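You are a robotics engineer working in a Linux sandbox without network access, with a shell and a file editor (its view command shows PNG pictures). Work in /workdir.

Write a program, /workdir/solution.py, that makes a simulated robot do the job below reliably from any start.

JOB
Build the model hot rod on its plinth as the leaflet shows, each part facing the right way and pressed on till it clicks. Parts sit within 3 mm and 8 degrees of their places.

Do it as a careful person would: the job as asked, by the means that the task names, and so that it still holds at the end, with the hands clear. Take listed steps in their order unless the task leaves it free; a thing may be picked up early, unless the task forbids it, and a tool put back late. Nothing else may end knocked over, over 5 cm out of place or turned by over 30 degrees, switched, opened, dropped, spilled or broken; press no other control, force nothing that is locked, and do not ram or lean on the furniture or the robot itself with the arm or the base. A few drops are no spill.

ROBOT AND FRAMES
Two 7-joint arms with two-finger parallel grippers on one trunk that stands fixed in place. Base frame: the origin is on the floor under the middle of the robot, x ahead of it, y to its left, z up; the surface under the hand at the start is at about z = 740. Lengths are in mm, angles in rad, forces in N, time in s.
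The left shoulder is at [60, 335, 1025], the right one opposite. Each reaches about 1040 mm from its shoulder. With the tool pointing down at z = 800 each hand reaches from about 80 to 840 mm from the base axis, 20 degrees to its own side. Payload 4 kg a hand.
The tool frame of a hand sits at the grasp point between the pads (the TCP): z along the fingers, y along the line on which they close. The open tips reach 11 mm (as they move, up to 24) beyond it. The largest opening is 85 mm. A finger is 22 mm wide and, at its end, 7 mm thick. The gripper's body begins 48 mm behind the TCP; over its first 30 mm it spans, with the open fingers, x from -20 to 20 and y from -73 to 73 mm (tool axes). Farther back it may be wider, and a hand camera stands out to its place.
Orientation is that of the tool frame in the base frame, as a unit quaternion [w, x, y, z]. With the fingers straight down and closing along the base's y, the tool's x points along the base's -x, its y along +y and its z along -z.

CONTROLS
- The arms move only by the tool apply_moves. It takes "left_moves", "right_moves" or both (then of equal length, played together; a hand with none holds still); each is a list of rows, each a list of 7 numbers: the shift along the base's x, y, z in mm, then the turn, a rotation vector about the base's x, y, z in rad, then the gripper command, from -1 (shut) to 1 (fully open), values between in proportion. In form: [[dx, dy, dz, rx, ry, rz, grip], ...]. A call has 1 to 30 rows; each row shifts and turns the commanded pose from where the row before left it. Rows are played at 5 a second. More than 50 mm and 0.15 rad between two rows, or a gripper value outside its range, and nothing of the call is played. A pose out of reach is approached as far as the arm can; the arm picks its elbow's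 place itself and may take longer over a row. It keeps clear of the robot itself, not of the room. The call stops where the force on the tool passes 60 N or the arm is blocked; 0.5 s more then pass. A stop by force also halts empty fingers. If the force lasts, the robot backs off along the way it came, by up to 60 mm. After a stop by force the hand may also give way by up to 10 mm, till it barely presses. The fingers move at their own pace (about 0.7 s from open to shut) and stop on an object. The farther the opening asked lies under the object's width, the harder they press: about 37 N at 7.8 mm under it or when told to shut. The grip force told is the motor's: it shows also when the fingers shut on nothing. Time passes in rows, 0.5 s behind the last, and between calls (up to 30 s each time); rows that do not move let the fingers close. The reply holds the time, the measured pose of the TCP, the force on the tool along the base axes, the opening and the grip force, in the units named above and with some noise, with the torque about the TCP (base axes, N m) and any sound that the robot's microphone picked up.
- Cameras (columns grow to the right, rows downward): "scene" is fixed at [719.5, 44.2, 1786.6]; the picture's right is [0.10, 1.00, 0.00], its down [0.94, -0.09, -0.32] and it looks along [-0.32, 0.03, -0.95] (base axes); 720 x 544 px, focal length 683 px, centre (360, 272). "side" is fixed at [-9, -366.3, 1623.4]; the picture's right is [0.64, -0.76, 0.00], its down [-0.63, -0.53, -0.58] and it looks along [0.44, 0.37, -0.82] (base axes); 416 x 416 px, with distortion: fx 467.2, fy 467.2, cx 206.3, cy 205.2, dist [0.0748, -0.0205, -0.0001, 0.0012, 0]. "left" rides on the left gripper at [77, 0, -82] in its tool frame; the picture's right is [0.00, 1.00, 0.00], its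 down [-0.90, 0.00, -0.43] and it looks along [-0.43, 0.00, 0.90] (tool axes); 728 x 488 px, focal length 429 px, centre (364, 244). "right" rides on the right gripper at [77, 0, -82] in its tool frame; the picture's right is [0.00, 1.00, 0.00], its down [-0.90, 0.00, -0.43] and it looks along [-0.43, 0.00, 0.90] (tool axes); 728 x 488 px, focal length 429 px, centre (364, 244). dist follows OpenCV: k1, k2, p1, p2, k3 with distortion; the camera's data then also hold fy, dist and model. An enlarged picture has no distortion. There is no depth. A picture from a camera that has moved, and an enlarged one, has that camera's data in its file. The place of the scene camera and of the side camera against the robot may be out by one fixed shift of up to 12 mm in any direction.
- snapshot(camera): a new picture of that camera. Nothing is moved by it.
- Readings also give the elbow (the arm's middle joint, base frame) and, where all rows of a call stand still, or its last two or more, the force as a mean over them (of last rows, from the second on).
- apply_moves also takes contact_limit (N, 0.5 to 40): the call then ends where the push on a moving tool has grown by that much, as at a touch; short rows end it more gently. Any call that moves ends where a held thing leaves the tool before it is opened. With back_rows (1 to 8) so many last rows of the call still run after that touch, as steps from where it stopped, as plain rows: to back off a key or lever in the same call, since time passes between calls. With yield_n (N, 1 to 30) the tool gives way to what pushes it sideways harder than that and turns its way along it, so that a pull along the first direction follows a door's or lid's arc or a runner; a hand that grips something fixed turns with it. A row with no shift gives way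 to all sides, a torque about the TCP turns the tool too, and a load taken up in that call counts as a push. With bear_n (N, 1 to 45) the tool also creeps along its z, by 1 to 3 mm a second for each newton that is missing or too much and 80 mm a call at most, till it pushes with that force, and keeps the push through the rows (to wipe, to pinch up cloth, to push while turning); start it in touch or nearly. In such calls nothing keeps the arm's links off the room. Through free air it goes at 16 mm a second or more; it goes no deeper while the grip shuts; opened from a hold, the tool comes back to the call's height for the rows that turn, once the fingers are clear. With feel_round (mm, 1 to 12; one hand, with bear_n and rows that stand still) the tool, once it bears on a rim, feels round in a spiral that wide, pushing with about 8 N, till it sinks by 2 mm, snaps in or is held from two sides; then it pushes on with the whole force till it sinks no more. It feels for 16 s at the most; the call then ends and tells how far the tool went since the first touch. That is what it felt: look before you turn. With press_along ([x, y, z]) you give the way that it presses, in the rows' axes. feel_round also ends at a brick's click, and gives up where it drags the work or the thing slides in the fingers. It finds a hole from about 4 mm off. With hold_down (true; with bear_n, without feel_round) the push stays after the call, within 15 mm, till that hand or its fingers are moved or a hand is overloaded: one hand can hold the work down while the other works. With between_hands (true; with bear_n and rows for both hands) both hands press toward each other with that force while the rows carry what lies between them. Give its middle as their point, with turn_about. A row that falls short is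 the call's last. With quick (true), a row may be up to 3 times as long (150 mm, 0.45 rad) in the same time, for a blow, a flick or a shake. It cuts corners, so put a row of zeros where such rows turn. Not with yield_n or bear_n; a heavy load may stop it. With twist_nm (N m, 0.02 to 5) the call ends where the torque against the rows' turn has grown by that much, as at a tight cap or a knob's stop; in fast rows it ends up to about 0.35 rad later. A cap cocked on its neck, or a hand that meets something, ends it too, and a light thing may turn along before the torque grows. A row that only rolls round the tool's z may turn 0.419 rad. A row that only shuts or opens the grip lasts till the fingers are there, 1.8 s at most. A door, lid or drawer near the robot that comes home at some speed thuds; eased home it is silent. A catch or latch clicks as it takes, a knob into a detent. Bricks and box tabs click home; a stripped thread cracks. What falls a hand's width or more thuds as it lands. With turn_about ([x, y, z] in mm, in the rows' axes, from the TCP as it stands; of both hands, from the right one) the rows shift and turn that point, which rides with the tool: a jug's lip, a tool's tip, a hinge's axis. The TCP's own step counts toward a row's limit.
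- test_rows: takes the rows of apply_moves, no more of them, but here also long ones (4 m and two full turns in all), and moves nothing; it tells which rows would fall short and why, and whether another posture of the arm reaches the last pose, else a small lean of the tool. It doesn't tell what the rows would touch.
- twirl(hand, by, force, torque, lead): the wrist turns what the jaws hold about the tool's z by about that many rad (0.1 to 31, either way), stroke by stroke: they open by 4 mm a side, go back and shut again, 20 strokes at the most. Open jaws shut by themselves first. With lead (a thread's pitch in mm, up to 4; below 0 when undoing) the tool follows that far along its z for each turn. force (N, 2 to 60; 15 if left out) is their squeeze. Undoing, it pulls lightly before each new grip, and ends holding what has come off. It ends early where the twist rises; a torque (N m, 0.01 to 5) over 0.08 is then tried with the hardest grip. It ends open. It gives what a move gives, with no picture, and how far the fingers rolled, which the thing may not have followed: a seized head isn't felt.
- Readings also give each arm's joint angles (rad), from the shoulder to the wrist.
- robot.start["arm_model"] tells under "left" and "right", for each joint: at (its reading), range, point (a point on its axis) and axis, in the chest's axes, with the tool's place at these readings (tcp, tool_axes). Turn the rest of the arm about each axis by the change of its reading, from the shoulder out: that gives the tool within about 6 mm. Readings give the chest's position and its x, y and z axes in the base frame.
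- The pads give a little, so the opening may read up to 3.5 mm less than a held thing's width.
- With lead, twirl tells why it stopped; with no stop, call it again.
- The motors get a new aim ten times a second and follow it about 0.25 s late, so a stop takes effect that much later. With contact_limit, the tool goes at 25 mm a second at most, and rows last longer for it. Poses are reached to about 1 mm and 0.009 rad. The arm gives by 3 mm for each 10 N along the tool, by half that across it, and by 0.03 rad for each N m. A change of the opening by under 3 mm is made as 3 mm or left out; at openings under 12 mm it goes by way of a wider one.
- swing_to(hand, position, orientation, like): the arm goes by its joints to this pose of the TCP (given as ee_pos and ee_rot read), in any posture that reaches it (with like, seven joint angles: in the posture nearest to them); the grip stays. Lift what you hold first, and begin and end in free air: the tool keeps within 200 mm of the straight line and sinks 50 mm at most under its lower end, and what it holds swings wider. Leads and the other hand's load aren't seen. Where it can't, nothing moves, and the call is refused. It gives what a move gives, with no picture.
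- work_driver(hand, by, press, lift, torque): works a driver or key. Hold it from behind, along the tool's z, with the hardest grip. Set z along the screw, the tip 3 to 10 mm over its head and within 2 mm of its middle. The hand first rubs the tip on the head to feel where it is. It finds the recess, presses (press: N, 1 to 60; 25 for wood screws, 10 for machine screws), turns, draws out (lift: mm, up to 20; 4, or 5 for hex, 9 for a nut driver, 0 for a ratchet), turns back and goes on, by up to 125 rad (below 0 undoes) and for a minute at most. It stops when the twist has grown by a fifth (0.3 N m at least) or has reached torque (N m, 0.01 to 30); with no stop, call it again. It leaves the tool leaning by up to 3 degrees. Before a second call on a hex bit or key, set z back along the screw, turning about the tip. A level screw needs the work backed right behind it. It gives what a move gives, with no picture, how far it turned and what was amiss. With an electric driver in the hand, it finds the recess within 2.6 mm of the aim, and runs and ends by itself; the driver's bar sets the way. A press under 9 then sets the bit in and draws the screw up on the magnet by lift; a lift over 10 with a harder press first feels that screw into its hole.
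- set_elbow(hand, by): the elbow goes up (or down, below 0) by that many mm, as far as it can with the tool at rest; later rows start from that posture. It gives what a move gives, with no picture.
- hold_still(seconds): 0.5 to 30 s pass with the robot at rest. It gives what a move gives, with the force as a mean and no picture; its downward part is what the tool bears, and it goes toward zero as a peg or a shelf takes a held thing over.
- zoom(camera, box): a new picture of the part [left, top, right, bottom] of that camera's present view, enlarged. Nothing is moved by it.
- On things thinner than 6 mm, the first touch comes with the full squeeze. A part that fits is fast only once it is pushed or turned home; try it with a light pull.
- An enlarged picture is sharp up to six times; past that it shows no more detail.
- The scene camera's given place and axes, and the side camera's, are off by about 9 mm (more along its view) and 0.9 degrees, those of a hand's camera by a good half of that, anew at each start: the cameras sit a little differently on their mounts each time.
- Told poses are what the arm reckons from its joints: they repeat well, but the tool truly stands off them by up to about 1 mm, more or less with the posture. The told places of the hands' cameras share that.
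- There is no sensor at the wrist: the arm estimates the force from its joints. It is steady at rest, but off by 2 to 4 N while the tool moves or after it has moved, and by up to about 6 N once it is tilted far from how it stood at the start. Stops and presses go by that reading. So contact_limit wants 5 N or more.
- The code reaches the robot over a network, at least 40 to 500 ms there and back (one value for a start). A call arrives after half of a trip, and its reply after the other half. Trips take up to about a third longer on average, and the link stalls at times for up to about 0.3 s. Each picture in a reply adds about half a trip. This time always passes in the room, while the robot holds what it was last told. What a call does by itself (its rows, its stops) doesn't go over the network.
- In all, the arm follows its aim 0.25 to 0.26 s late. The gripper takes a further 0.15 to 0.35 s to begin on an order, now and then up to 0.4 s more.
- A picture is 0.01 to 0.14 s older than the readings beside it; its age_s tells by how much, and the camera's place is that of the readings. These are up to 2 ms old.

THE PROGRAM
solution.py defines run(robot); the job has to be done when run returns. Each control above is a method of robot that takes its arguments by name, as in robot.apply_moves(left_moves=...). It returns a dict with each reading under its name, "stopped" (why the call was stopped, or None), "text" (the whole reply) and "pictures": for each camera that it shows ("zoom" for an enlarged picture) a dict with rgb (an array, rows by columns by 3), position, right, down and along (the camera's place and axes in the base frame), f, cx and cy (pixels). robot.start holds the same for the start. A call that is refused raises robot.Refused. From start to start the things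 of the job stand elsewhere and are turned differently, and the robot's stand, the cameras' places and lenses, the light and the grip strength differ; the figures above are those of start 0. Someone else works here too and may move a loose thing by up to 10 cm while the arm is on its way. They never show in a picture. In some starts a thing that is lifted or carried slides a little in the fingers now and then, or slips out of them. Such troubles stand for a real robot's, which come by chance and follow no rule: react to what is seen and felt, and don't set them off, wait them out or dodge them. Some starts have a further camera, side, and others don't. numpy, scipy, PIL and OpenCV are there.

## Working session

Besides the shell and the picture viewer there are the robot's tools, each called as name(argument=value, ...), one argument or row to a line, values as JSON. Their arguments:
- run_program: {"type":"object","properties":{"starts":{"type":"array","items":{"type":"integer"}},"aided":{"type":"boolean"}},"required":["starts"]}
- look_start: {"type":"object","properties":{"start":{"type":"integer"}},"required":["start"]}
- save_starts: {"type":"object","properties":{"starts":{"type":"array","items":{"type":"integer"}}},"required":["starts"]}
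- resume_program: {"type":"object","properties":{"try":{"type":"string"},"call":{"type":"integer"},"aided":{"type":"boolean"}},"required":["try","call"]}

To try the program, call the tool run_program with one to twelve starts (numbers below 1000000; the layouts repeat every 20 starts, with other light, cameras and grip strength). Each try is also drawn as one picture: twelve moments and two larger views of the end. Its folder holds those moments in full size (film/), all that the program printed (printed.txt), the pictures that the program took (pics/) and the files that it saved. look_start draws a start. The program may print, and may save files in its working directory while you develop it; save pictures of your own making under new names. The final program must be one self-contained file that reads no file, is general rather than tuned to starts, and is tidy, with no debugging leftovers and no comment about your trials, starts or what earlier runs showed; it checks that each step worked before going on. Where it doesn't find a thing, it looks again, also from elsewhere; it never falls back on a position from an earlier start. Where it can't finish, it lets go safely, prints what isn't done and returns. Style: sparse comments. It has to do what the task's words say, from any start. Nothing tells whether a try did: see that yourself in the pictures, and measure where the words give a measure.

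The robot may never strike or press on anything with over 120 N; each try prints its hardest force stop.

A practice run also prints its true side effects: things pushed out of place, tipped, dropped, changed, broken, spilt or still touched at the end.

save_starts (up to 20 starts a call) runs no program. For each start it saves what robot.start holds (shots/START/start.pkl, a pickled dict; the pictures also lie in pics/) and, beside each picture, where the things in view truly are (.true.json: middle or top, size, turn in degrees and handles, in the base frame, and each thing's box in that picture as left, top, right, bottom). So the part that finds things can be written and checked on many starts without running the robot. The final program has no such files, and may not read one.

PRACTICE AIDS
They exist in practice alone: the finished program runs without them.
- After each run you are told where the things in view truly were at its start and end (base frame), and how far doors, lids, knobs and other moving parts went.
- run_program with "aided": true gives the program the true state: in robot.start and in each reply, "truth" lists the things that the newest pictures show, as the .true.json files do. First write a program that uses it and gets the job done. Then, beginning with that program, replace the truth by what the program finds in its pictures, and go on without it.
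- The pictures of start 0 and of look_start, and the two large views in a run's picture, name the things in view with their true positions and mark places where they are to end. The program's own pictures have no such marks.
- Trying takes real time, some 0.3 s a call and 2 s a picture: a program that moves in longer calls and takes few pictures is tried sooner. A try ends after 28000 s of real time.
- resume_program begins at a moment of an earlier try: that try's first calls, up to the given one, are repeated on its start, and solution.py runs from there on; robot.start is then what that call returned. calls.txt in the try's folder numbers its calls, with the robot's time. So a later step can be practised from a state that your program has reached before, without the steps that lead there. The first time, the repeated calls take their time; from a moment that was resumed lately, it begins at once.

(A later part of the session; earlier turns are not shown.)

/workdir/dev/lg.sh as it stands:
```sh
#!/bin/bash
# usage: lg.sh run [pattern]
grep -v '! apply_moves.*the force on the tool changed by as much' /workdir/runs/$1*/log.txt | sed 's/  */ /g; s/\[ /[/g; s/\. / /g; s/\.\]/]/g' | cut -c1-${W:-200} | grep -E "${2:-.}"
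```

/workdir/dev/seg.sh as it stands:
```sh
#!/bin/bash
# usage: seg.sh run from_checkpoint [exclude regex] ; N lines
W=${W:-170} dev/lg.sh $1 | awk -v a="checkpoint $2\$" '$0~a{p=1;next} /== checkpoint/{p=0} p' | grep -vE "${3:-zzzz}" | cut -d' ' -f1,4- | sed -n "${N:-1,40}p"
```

```bash
cd /workdir; W=220 dev/lg.sh 046_start415 'TROUBLE' | cut -d' ' -f1,4-; N=1,70 W=140 dev/seg.sh 046_start415 m9 'carry| car |noway|fed|grip'
```

```text
132 v24 TROUBLE the place of the narrow wheel is out of reach 
220 v37 TROUBLE the left arm was stopped: stopped (left hand): the held thing left the tool; the commanded pose is now the measured one 
1209 v195 TROUBLE the steering column has turned in the grip 
1244 v200 TROUBLE the right arm was stopped: stopped (right hand): the held thing left the tool; the commanded pose is now the measured one 
1600 v257 TROUBLE the right hand did not get through: stopped in row 3 (right hand): the held thing left the tool; the commanded pose is now the measured one 
787 v130 plan headlamp bar left 35.36 up [1 0 0] tilt 0.15 w 11.50 room 12.00 [1 0 0]
795 v132 examine headlamp bar 0.69 (0.97 0.00) (212 212 204 191 191)
795 v132 plan headlamp bar left 35.36 up [1 0 0] tilt 0.12 w 11.50 room 11.81 [1 0 0]
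806 v133 hold [0.56 0.67 0.67 0.71 0.66] 1 [0.24 0.39 0.17] [-0.01 -0.01 0.01]
811 v133 plan headlamp bar left 27.50 up [1 0 0] tilt 67.50 w 21.60 room 12.00 [0 0 1]
820 v135 examine headlamp bar 0.71 (0.66 0.00) (221 221 220 200 198)
820 v135 plan headlamp bar left 27.35 up [1 0 0] tilt 67.45 w 21.60 room 12.00 [0 0 1]
832 v136 hold [0.14 0.35 0.49 0.5 0.28] 2 [-0.63 -0.19 -0.58] [-0.02 0.03 0.02]
837 v136 plan headlamp bar left 8.73 up [0 0 1] tilt 0.00 w 11.70 room 12.00 None
845 v138 examine headlamp bar 0.64 (18.16 1.57) (198 197 197 182 157)
845 v138 plan headlamp bar left 35.35 up [1 0 0] tilt 59.96 w 21.60 room 12.00 [0 0 1]
855 v140 examine headlamp bar 0.70 (0.44 0.00) (219 219 219 219 196)
855 v140 plan headlamp bar left 34.93 up [1 0 -0] tilt 60.01 w 21.60 room 12.00 [0 0 1]
869 v141 hold [0.48 0.67 0.69 0.72 0.76] 2 [-0.27 0.11 -0.26] [-0.04 0.14 0.05]
875 v141 plan headlamp bar left 8.73 up [0 0 1] tilt 0.00 w 11.70 room 12.00 None
883 v143 examine headlamp bar 0.62 (16.61 1.57) (194 194 171 163 156)
883 v143 plan headlamp bar left 53.53 up [1 0 -0] tilt 0.05 w 11.50 room 12.00 [1 0 0]
894 v144 hold [0.52 0.64 0.65 0.62 0.63] 1 [0.29 -0.22 0.2 ] [-0.02 -0.04 0.16]
900 v144 plan headlamp bar left 40.22 up [1 0 0] tilt 67.50 w 21.60 room 12.00 [0 0 1]
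909 v146 examine headlamp bar 0.74 (0.42 0.00) (230 229 205 142 130)
909 v146 plan headlamp bar left 39.61 up [1 -0 -0] tilt 67.54 w 21.60 room 12.00 [0 0 1]
921 v147 hold [0.13 0.47 0.55 0.56 0.57] 2 [-0.69 0.32 -0.61] [-0.02 0.05 -0 ]
926 v147 plan headlamp bar left 8.67 up [0 0 1] tilt 0.00 w 11.70 room 12.00 None
934 v149 examine headlamp bar 0.69 (0.66 0.01) (185 162 114 110 83)
934 v149 plan headlamp bar left 8.49 up [-0 0 1] tilt 0.08 w 11.70 room 12.00 None
945 v150 hold [0.28 0.37 0.53 0.56 0.67] 4 [0.59 0.75 2.73] [-0.29 0.32 -0.62]
950 v152 hold [0.65 0.65 0.65 0.66 0.66] 0 [0 0 0] [0 0 0]
954 v153 off [0 0] [0 0 0] [-0.14 0.22 0.07] [0.1 2.3 -1 ] tilt 4.99
960 v153 ! apply_moves None snap
960 v153 press [6.5 11.9 16.6 19.3 25.2] [-1.3 9.2 24.2] 12.00
961 v153 ! apply_moves None pop
963 v154 hold [0.51 0.56 0.57 0.62 0.59] 3 [-0.16 0.45 -0.11] [-1.74 -0.06 -0.22]
964 v155 on peg? [-0.15 0.01 1.61] 2.93
972 v157 sits headlamp bar False 0.54 [0.6 0.4 0.2][0 -1 -2]
972 v157 press plan 0.00 0.08 0.03
980 v157 ! apply_moves None snap
980 v157 press [7.3 12.3 15.3] [-2.4 5.8 15.5] 0.00
988 v159 sits headlamp bar True 0.69 [0.1 0.1 -0 ][-0 1 -0]
988 v159 MOUNTED headlamp bar True True [418.9 107.2]
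```

```bash
cd /workdir; N=1,40 W=160 dev/seg.sh 046_start416 m12 'carry|noway'; echo; N=1,30 W=160 dev/seg.sh 046_start417 m12 'carry|noway| car '
```

```text
908 v150 plan steering column right 35.36 up [-0.97 0 0.24] tilt 68.69 w 22.72 room 12.00 None
916 v152 examine steering column 0.81 (1.42 0.01) (239 234 206 206 138)
916 v152 plan steering column right 35.53 up [-0.97 0 0.24] tilt 68.71 w 22.72 room 9.12 None
921 v152 grip 22.60 22.72 28.40 [1.6 0.9 0 ]
928 v153 hold [0.53 0.61 0.63 0.61 0.5 ] 2 [-0.24 -0.69 -0.2 ] [-0.1 0.02 0.01]
929 v154 car 0.55 (0.55) [0.01 -0.21 -0.21] [-0.04 -0.04 -0 ]
933 v155 hold [0.41 0.54 0.53 0.59 0.61] 1 [-0.19 -0.39 -0.17] [-0.01 0.07 0 ]
934 v156 car 0.54 (0.54) [0 0 -0.15] [0.04 -0 -0.03]
937 v156 off [0 0] [0 0 0] [0.62 -0.22 0.21] [1.5 -1.8 0.5] tilt 7.52
940 v156 fed 2.71 [0.32 0.37 2.71] [0.7 -1.7 8.5]
950 v156 press [10.5 14.5 17.1 19.4 22.1 23.7 25.2 27.2 27.7 26.4] [-0.5 -2.1 26.9] 22.60
953 v157 hold [0.24 0.3 0.41 0.39 0.58] 4 [-1.78 2.49 -0.86] [-4.1 -0.2 0.5]
954 v158 car 0.56 (0.56) [-0.37 0.04 -0.03] [0.01 -0.01 -0.04]
954 v158 on peg? [-2.33 -0.07 -1.31] 3.85
957 v159 hold [0.47 0.46 0.5 0.54 0.33] 0 [0 0 0] [0 0 0]
958 v160 car 0.52 (0.35 0.52) [4.2 1.4 -0.1] [0 -0.03 -0.71]
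961 v160 off [-1.6 0 ] [0 0 0] [0.6 0.45 0.47] [0.5 1.2 0.4] tilt 8.47
965 v160 fed 1.77 [1.09 0.14 1.77] [3.4 -2.9 9.1]
974 v160 press [11.3 14.2 16.5 19 21.2 22.4 24.9 27.9 30.4] [-2.1 -2.6 30.8] 22.60
977 v161 hold [0.14 0.27 0.33 0.23 0.33] 2 [-0.78 -1.09 -0.66] [0.07 0.21 -0.06]
980 v162 hold [0.22 0.28 0.37 0.45 0.23] 3 [-0.4 5 -2 ] [-6.5 4.2 4.5]
981 v163 car 0.55 (0.55) [0.12 0.3 0.01] [-0.03 0 0.01]
981 v163 TROUBLE the fingers have no room to put the steering column on 
988 v164 hold [0.31 0.32 0.34 0.37 0.72] 4 [-3.4 -0.7 -4.5] [2.3 -11 4.3]
991 v165 hold [0.46 0.73 0.73 0.73 0.73] 1 [0.3 -0.02 0.28] [-0 -0.15 0.03]
994 v165 fed 2.90 [0.16 0.04 2.9 ] [0.3 2.5 5.6]
997 v165 plan steering column right 28.75 up [0 0 1] tilt 0.00 w 22.72 room 12.00 None
1004 v167 examine steering column 0.80 (0.77 0.01) (235 234 234 214 214)
1004 v167 plan steering column right 28.70 up [-0 -0 1] tilt 0.08 w 22.72 room 12.00 None
1009 v167 grip 22.60 22.72 28.80 [-0.3 0.4 1 ]
1015 v168 hold [0.57 0.78 0.78 0.79 0.33] 2 [0.03 0.64 -0.02] [-0.12 0.12 0.1 ]
1016 v169 car 0.55 (0.55) [-0.29 -0.13 0.19] [-0.05 0.02 0.02]
1020 v170 hold [0.6 0.75 0.76 0.76 0.34] 2 [-0.19 -0.52 -0.13] [0.03 -0.07 -0.01]
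1021 v171 car 0.55 (0.55) [0.03 0.01 -0.14] [0.05 0 -0.01]
1024 v171 off [0 0] [0 0 0] [-0.1 0.34 0.3 ] [1.6 -0.4 0.1] tilt 0.24
1027 v171 fed 1.70 [-0 0.04 1.7 ] [0.6 -0.8 8.5]
1031 v171 ! apply_moves None snap
1031 v171 press [11.4 14 16.7 17.6] [-0.7 -3.5 17.7] 22.60
1038 v172 car 0.54 (0.54) [0.23 -0.19 0.22] [-0.03 -0.03 -0.03]
1040 v173 sits steering column True 0.72 [0.7 0.3 0.4][0 -0 0]

870 v147 plan steering column right 41.57 up [0.99 0.02 0.17] tilt 20.31 w 22.72 room 9.38 [-0 0 1]
878 v149 examine steering column 0.82 (1.39 0.02) (214 213 128 126 114)
878 v149 plan steering column right 41.29 up [0.99 -0 0.17] tilt 20.42 w 22.72 room 11.12 [-0 0 1]
883 v149 grip 0.00 22.72 28.40 [0.1 0.5 2 ]
884 v149 TROUBLE the steering column is not in the grip 
888 v149 plan steering column right 44.38 up [0.99 -0 0.17] tilt 20.42 w 22.72 room 3.49 [-0 0 1]
896 v151 examine steering column 0.04 (24.20 3.00) (9 6 5 3 2)
896 v151 TROUBLE the steering column is not where it was 
923 v155 found steering column [590.2 -453.4 748.3][-85 -61 -81]
930 v157 examine steering column 0.84 (1.12 0.00) (248 247 247 236 235)
930 v157 plan steering column right 44.82 up [1 -0 -0.05] tilt 32.64 w 22.72 room 12.00 [-0 0 1]
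938 v159 examine steering column 0.86 (1.13 0.00) (252 252 230 230 138)
938 v159 plan steering column right 44.56 up [1 -0 -0.05] tilt 32.61 w 22.72 room 12.00 [-0 0 1]
943 v159 grip 22.90 22.72 34.50 [0.7 0.5 2.3]
951 v160 hold [0.32 0.72 0.72 0.74 0.64] 1 [0.13 -1.36 0.1 ] [-0.01 0.01 0.03]
953 v160 fed 1.21 [-0.3 0.32 1.21] [-0.2 2.2 7.4]
956 v160 plan steering column right 28.02 up [0 0 1] tilt 0.00 w 22.72 room 12.00 None
965 v162 examine steering column 0.80 (0.88 0.01) (233 233 211 211 102)
965 v162 plan steering column right 27.76 up [-0 0 1] tilt 0.06 w 22.72 room 12.00 None
970 v162 grip 22.90 22.72 34.70 [0.2 0.8 1.9]
976 v163 hold [0.59 0.69 0.68 0.67 0.76] 1 [0.09 -0.33 0.08] [0.04 -0.08 0.01]
981 v165 hold [0.39 0.61 0.66 0.59 0.54] 2 [-0.79 0.5 -0.49] [-0.1 -0.11 0.07]
985 v166 off [0 0] [0 0 0] [0.7 -0.22 0.59] [-1.2 -0.2 1.1] tilt 0.47
986 v166 fed 1.09 [0.8 0.19 1.09] [1.9 1 0.4]
993 v166 ! apply_moves None snap
993 v166 press [2.6 6.2 9.3 12.9 15.4 18.3 19.7] [0.7 -3.4 20.8] 22.90
1002 v168 sits steering column True 0.61 [0.7 -0.2 0.3][-0 -0 -0]
1002 v168 MOUNTED steering column True True [524.2 23 ]
```

```bash
cd /workdir; cat src/a_geometry.py src/c_zcolour.py src/e_arm.py
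```

```text
"""Builds the model hot rod on its plinth, in the order of the leaflet.

Every part is modelled as a union of convex pieces. The hand cameras are calibrated on the
chassis, parts are located by fitting their edges to several pictures, and a part that lies
the wrong way up is turned over on the table. Lengths are in mm; poses are 4x4.
"""
import itertools
import re
from contextlib import suppress
from copy import copy
from functools import cached_property, lru_cache

import cv2
import numpy as np
from scipy.sparse import csr_matrix
from scipy.sparse.csgraph import dijkstra
from scipy.spatial import ConvexHull, cKDTree
from scipy.spatial.transform import Rotation

X, Y, Z = np.eye(3)
HANDS = ('left', 'right')


# ---------------------------------------------------------------- geometry

def unit(v):
    v = np.asarray(v, float)
    return v / np.maximum(np.linalg.norm(v, axis=-1, keepdims=True), 1e-12)


def turn(vector):
    return cv2.Rodrigues(np.asarray(vector, float))[0]


def turn_vector(R):
    return Rotation.from_matrix(R).as_rotvec()


def pose(p=(0, 0, 0), R=np.eye(3)):
    T = np.eye(4)
    T[:3, :3], T[:3, 3] = R, p
    return T


def inverse(T):
    return pose(-T[:3, :3].T @ T[:3, 3], T[:3, :3].T)


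def apply(T, points):
    return np.asarray(points, float) @ T[:3, :3].T + T[:3, 3]


def shifted(T, by):
    return pose(T[:3, 3] + by, T[:3, :3])


def nudged(T, step, pivot):
    """T shifted by step[:3] and turned by step[3:] about the pivot, in the outer frame."""
    R = turn(step[3:])
    return pose(pivot + step[:3] - R @ pivot, R) @ T


def gap(A, B, point=(0, 0, 0)):
    """Distance at a point of the body, and angle, between two of its poses."""
    cos = (np.trace(A[:3, :3].T @ B[:3, :3]) - 1) / 2
    return np.linalg.norm(apply(A, point) - apply(B, point)), np.arccos(np.clip(cos, -1, 1))


def frame(z, y):
    """Axes with this z, and a y as near to the given one as can be."""
    z = unit(z)
    x = unit(np.cross(y, z))
    return np.stack([x, np.cross(z, x), z], axis=-1)


def across(v):
    return unit(np.cross(v, X if abs(v[0]) < 0.8 * np.linalg.norm(v) else Y))


def sphere_points(n):
    k = np.arange(n) + 0.5
    z, a = 1 - 2 * k / n, np.pi * (1 + 5 ** 0.5) * k
    return np.c_[np.sqrt(1 - z * z) * np.cos(a), np.sqrt(1 - z * z) * np.sin(a), z]


def box(x, y, z):
    """Corners of a box; a single number stands for the span from -it to +it."""
    spans = [(-s, s) if np.isscalar(s) else s for s in (x, y, z)]
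    return np.array(list(itertools.product(*spans)), float)


def circle(centre, axis, radius, n=16):
    u = across(axis)
    a = np.arange(n)[:, None] * 2 * np.pi / n
    return np.asarray(centre) + radius * (np.cos(a) * u + np.sin(a) * np.cross(unit(axis), u))


def lathe(origin, axis, profile, n=16):
    return np.vstack([circle(np.asarray(origin) + at * unit(axis), axis, r, n) for at, r in profile])


def rod(a, b, radius, n=16):
    axis = np.subtract(b, a)
    return lathe(a, axis, [(0, radius), (np.linalg.norm(axis), radius)], n)


def tube(path, radius, n=12):
    """Convex pieces of a pipe with mitred bends."""
    path = np.asarray(path, float)
    way = unit(np.diff(path, axis=0))
    mitres = unit(np.vstack([way[:1], way[:-1] + way[1:], way[-1:]]))
    pieces = []
    for k, along in enumerate(way):
        ring = circle((0, 0, 0), along, radius, n)
        pieces.append(np.vstack([path[j] + ring - np.outer(ring @ mitres[j] / (along @ mitres[j]), along)
                                 for j in (k, k + 1)]))
    return pieces


def mirrored(points):
    """The points (x, y, z) together with (x, -y, z)."""
    points = np.asarray(points, float)
    return np.vstack([points, points * [1, -1, 1]])


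def peg(x, y, z, half_x, half_y):
    return np.vstack([box(half_x, half_y, (0, 4.1)), box(half_x - 0.9, half_y - 0.9, (4.1, 5))]) + [x, y, z]


def panel(x, y, z):
    """The corners, in order, of a box that is flat in one of its spans."""
    corners = box(x, y, z)
    flat = np.ptp(corners, axis=0).argmin()
    return corners.reshape(2, 2, 2, 3).take(0, flat).reshape(4, 3)[[0, 1, 3, 2]]


def socket(half_x, half_y):
    return 'any', panel(half_x, half_y, 0)


class Solid:
    """A union of convex pieces, each given by its corner points."""

    def __init__(self, pieces):
        self.pieces = [np.asarray(p, float) for p in pieces]
        self.hulls = [ConvexHull(p) for p in self.pieces]
        planes = [h.equations[np.unique(h.equations.round(3) + 0.0, axis=0, return_index=True)[1]]
                  for h in self.hulls]
        self.planes = [p.astype(np.float32) for p in planes]
        self.all_planes = np.vstack(self.planes)
        self.starts = np.cumsum([0] + [len(p) for p in planes[:-1]])
        self.corners = np.vstack(self.pieces)
        self.low, self.high = self.corners.min(0), self.corners.max(0)
        self.centre = (self.low + self.high) / 2
        self.radius = np.linalg.norm(self.corners - self.centre, axis=1).max()
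        self.middles = np.array([(p.min(0) + p.max(0)) / 2 for p in self.pieces])
        self.radii = np.array([np.linalg.norm(p - m, axis=1).max() for p, m in zip(self.pieces, self.middles)])
        self.opaque = np.ones(len(self.pieces), bool)

    @cached_property
    def outermost(self):
        return self.corners[ConvexHull(self.corners).vertices]

    def piece_distances(self, points):
        """For each piece and point, how far outside the point is (below 0 inside)."""
        heights = self.all_planes[:, :3] @ np.asarray(points, np.float32).T + self.all_planes[:, 3:]
        return np.maximum.reduceat(heights, self.starts, axis=0)

    def distance(self, points):
        return self.piece_distances(points).min(0)

    def hides(self, points, eye, skin=0.12):
        """Whether the solid stands between each point and the eye."""
        rays = eye - points
        to_middles = self.middles - eye
        reach = to_middles @ unit(rays).T
        near = self.opaque[:, None] & ((to_middles ** 2).sum(1)[:, None] - reach ** 2 < self.radii[:, None] ** 2)
        hidden = np.zeros(len(points), bool)
        starts, rays = points.astype(np.float32), rays.astype(np.float32)
        for planes, candidates in zip(self.planes, near):
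            k = np.flatnonzero(candidates & ~hidden)
            if len(k):
                slope = planes[:, :3] @ rays[k].T + 1e-9
                t = -(planes[:, :3] @ starts[k].T + planes[:, 3:] + skin) / slope
                enter = np.where(slope < 0, t, 0).max(0, initial=0)
                hidden[k] = enter < np.where(slope > 0, t, 1).min(0, initial=1)
        return hidden

    def spans(self, points, way):
        """Where the lines through the points along a way first enter and last leave the solid."""
        first, last = np.full(len(points), np.inf), np.full(len(points), -np.inf)
        for planes in self.planes:
            slope = planes[:, :3] @ way + 1e-9
            t = -(points @ planes[:, :3].T + planes[:, 3]) / slope
            enter, leave = t[:, slope < 0].max(1), t[:, slope > 0].min(1)
            hit = enter < leave
            first[hit], last[hit] = np.minimum(first, enter)[hit], np.maximum(last, leave)[hit]
        return first, last

    def hull_edges(self):
        """(piece, corner, corner, normal, normal) for each edge of each piece."""
        for i, h in enumerate(self.hulls):
            normals = h.equations[:, :3]
            for f, k in zip(*np.nonzero(h.neighbors > np.arange(len(normals))[:, None])):
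                g = h.neighbors[f, k]
                if normals[f] @ normals[g] < 0.9995:
                    a, b = np.delete(h.simplices[f], k)
                    yield i, a, b, normals[f], normals[g]

    def surface(self, step):
        """Evenly spread points of the outer surface, their normals and their pieces."""
        points, normals, owners = [], [], []
        for i, (h, corners) in enumerate(zip(self.hulls, self.pieces)):
            triangles = corners[h.simplices]
            sides = triangles[:, 1:] - triangles[:, :1]
            area = np.linalg.norm(np.cross(sides[:, 0], sides[:, 1]), axis=1) / 2
            n = int(area.sum() / step ** 2 * 5) + 8
            rng = np.random.default_rng(i)
            f = rng.choice(len(area), n, p=area / area.sum())
            uv = rng.random((n, 2))
            uv = np.where(uv.sum(1, keepdims=True) > 1, 1 - uv, uv)
            points.append(triangles[f, 0] + np.einsum('nk,nkj->nj', uv, sides[f]))
            normals.append(h.equations[f, :3])
            owners.append(np.full(n, i))
        points, normals, owners = np.vstack(points), np.vstack(normals), np.concatenate(owners)
        keep = thinned(points, step)
        keep = keep[self.distance(points[keep] + 0.1 * normals[keep]) > 0]
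        return points[keep], normals[keep], owners[keep]


def thinned(points, step):
    cells = np.floor(points / step).astype(np.int64) + 2 ** 19
    return np.unique(cells @ [2 ** 40, 2 ** 20, 1], return_index=True)[1]


class Shape(Solid):
    """A solid with paint, and with points along the edges that a picture can show."""

    def __init__(self, painted, decals=(), step=1.5):
        super().__init__([piece for _, piece in painted])
        self.paints = np.array([paint for paint, _ in painted], object)
        self.step, self.opaque = step, self.paints != 'glass'
        outlines = [outline for _, outline in decals]
        self.nodes = np.vstack([self.corners, *outlines])
        first = np.cumsum([0] + [len(p) for p in self.pieces])
        edges = [(first[i] + a, first[i] + b, i, n, m) for i, a, b, n, m in self.hull_edges()]
        at = first[-1]
        for outline in outlines:
            edges += [(at + k, at + (k + 1) % len(outline), -1, X, -X) for k in range(len(outline))]
            at += len(outline)
        a, b, owner, n1, n2 = (np.array(v) for v in zip(*edges))
        length = np.linalg.norm(self.nodes[b] - self.nodes[a], axis=1)
        count = np.maximum(np.round(length / step), 1).astype(int)
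        k = np.repeat(np.arange(len(a)), count)
        t = (np.concatenate([np.arange(c) for c in count]) + 0.5) / count[k]
        points = self.nodes[a[k]] * (1 - t[:, None]) + self.nodes[b[k]] * t[:, None]
        tangents = unit(self.nodes[b[k]] - self.nodes[a[k]])
        crease = (n1[k] * n2[k]).sum(1) < np.cos(0.6)
        keep = (self.piece_distances(points)[self.opaque].min(0) > -0.1) & (self.opaque[owner[k]] | (owner[k] < 0))
        keep &= ~(crease & self.is_seam(points, tangents) & (owner[k] >= 0))
        k = k[keep]
        self.edge_points, self.tangents, self.crease = points[keep], tangents[keep], crease[keep]
        self.faces, self.lengths, self.edge_owner = (n1[k], n2[k]), (length / count)[k], owner[k]
        self.anchors = a[k], b[k], t[keep]
        self.spots, self.spot_normals, owners = self.surface(1.3 * step)
        self.spot_paints = self.paints[owners]
        for paint, outline in decals:
            if paint:
                normal = unit(np.cross(outline[1] - outline[0], outline[2] - outline[0]))
                slab = Solid([np.vstack([outline - 0.3 * normal, outline + 0.3 * normal])])
                self.spot_paints[slab.distance(self.spots) < 0] = paint

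    def is_seam(self, points, tangents):
        """Where two pieces of one paint meet flush, or a pipe goes on, there is no edge to see."""
        u = unit(np.cross(tangents, [0.53, 0.71, 0.46]))
        v = np.cross(tangents, u)
        inside = np.array([self.piece_distances(points + 0.2 * (np.cos(a) * u + np.sin(a) * v)) < 0
                           for a in np.arange(12) * np.pi / 6]) & self.opaque[:, None]
        touched, filled = inside.any(0), inside.any(1).sum(0)
        paints = sum(touched[self.paints == paint].any(0).astype(int) for paint in set(self.paints))
        return (filled == 12) | ((touched.sum(0) > 1) & (abs(filled - 6) <= 1) & (paints == 1))

    def seen_edges(self, eye):
        """Indices of the edge points that show from the eye (given in the shape's frame)."""
        rays = eye - self.edge_points
        a, b = ((rays * n).sum(1) > 0 for n in self.faces)
        k = np.flatnonzero((a != b) | (self.crease & a))
        k = k[abs((unit(rays[k]) * self.tangents[k]).sum(1)) < 0.96]
        return k[~self.hides(self.edge_points[k], eye)]

    def seen_spots(self, eye):
        """Indices of the surface points that show from the eye, and the area that each stands for."""
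        facing = (unit(eye - self.spots) * self.spot_normals).sum(1)
        k = np.flatnonzero(facing > 0.1)
        k = k[~self.hides(self.spots[k], eye)]
        return k, facing[k] * (1.15 * self.step) ** 2


class Assembly(Shape):
    """Shapes, each in its place, as one."""

    def __init__(self, placed):
        Solid.__init__(self, [apply(T, piece) for shape, T in placed for piece in shape.pieces])
        self.edge_points = np.vstack([apply(T, shape.edge_points) for shape, T in placed])
        self.tangents = np.vstack([shape.tangents @ T[:3, :3].T for shape, T in placed])
        self.faces = [np.vstack([shape.faces[k] @ T[:3, :3].T for shape, T in placed]) for k in (0, 1)]
        for name in ('crease', 'lengths', 'opaque'):
            setattr(self, name, np.concatenate([getattr(shape, name) for shape, _ in placed]))


# Warmth, greenness and log brightness against the wood: mean, spread, and the cost of another colour.
PAINTS = {
    'wood': ((0, 0.005, -0.1), (0.025, 0.02, 0.6), 0),
    'steel': ((-0.135, -0.02, 0), (0.04, 0.025, 0.7), 0.1),
    'glass': ((-0.19, -0.01, 0), (0.06, 0.03, 0.6), 0.3),
    'black': ((-0.14, -0.025, -1.0), (0.06, 0.03, 0.4), 0.5),
    'grille': ((-0.12, -0.02, -0.5), (0.07, 0.03, 0.8), 0.6),
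    'white': ((-0.125, -0.02, 0.3), (0.04, 0.02, 0.4), 0.5),
    'cream': ((-0.06, 0.01, 0.35), (0.035, 0.015, 0.4), 0.15),
    'orange': ((0.22, -0.04, -0.2), (0.08, 0.025, 0.6), 0.5),
    'blue': ((-0.42, -0.09, -0.1), (0.12, 0.04, 0.7), 0.5),
    'brass': ((0.2, 0.07, -0.3), (0.08, 0.025, 0.8), 0.5),
    'yellow': ((0.25, 0.11, -0.1), (0.09, 0.035, 0.6), 0.5),
    'green': ((-0.13, 0.17, -0.5), (0.08, 0.06, 0.6), 0.5),
    'red': ((0.35, -0.18, -0.8), (0.15, 0.07, 0.8), 0.5)}
COLOUR_WEIGHT = 0.12


def tints(rgb, wood):
    q = (rgb + np.float32(4)) / np.float32(wood + 4)
    total = q.sum(-1)
    return np.stack([(q[..., 0] - q[..., 2]) / total, 1.5 * q[..., 1] / total - 0.5, np.log(total / 3)], -1)


def likeness(colours, paint):
    mean, spread, _ = PAINTS[paint]
    return np.exp(-0.5 * (((colours - np.float32(mean)) / np.float32(spread)) ** 2).sum(-1))


def paint_evidence(colours, paint):
    """From about 1 where the colours are those of the paint to below 0 where they are not."""
    if paint not in PAINTS:
        return np.zeros(colours.shape[:-1], np.float32)
    own, cost = likeness(colours, paint), PAINTS[paint][2]
    return (1 + cost) * own / (own + likeness(colours, 'wood') + 0.1) - cost


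def paint_support(views, shape, T):
    """Mean evidence for the paints of the shape's visible faces, and how many square mm of them show."""
    total = area = 0.0
    for view in views:
        k, areas = shape.seen_spots(apply(inverse(T), view.eye))
        points = apply(T, shape.spots[k])
        seen = view.shows(points)
        if seen.any():
            paints, areas = shape.spot_paints[k[seen]], areas[seen]
            colours = view.colours(view.project(points[seen])[0][None])[0]
            total += sum(areas[paints == p] @ paint_evidence(colours[paints == p], p) for p in set(paints))
            area += areas.sum()
    return total / max(area, 1.0), area


# ---------------------------------------------------------------- the arms

def reading_pose(reading, hand):
    w, x, y, z = reading[hand + '_ee_rot']
    return pose(reading[hand + '_ee_pos'], Rotation.from_quat([x, y, z, w]).as_matrix())


class Arm:
    """Kinematics of one arm, for many postures at once."""

    def __init__(self, start, hand):
        model = start['arm_model'][hand]
        chest = pose(start['chest position'], np.array(start['chest axes']).T)
        self.at, self.limits = np.array(model['at']), np.array(model['range'])[:, 1]
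        self.lower = np.array(model['range'])[:, 0]
        self.points = apply(chest, model['point'])
        self.axes = unit(np.array(model['axis']) @ chest[:3, :3].T)
        self.tool = chest @ pose(model['tcp'], frame(*np.array(model['tool_axes'])[[2, 1]]))
        self.skews = np.cross(np.eye(3), self.axes[:, None])

    def forward(self, q):
        """Tool poses, and a point and the direction of each joint's axis."""
        angles = (np.atleast_2d(q) - self.at)[..., None, None]
        turns = np.eye(3) + np.sin(angles) * self.skews + (1 - np.cos(angles)) * (self.skews @ self.skews)
        n = len(angles)
        R, p = np.broadcast_to(np.eye(3), (n, 3, 3)), np.zeros((n, 3))
        points, axes = np.empty((n, 7, 3)), np.empty((n, 7, 3))
        for j in range(7):
            points[:, j], axes[:, j] = R @ self.points[j] + p, R @ self.axes[j]
            R = R @ turns[:, j]
            p = points[:, j] - R @ self.points[j]
        T = np.tile(np.eye(4), (n, 1, 1))
        T[:, :3, :3], T[:, :3, 3] = R @ self.tool[:3, :3], R @ self.tool[:3, 3] + p
        return T, points, axes

    def margin(self, q):
        """How far the joint nearest to its end is from it."""
        return np.minimum(self.limits - q, q - self.lower).min(-1)

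    def solve(self, goals, q, rounds=25, ease=0.0):
        """Postures near the seeds q that reach the goals, and whether they do."""
        q = np.array(q, float)
        for k in range(rounds + 1):
            T, points, axes = self.forward(q)
            twist = Rotation.from_matrix(goals[..., :3, :3] @ T[:, :3, :3].transpose(0, 2, 1)).as_rotvec()
            error = np.c_[(goals[..., :3, 3] - T[:, :3, 3]) / 300, twist]
            if k == rounds or (not ease and abs(error).max() < 1e-3):
                return q, np.linalg.norm(error, axis=1) < 6e-3
            Jt = np.concatenate([np.cross(axes, T[:, None, :3, 3] - points) / 300, axes], 2)
            J = Jt.transpose(0, 2, 1)
            back = Jt @ np.linalg.inv(J @ Jt + 2e-3 * np.eye(6))
            drift = ease * self.easing(q) if k < rounds - 4 else np.zeros_like(q)
            step = drift + (back @ (error - (J @ drift[..., None])[..., 0])[..., None])[..., 0]
            q += step / np.maximum(1, abs(step).max(1, keepdims=True) / 0.5)
            q = np.clip(q, self.lower + 0.02, self.limits - 0.02)

    def easing(self, q):
        """The way out of the joints' ends and toward an upright elbow."""
        push = np.maximum(0.6 - (q - self.lower), 0) - np.maximum(0.6 - (self.limits - q), 0)
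        push[:, 2] -= 0.15 * q[:, 2]
        return push
```

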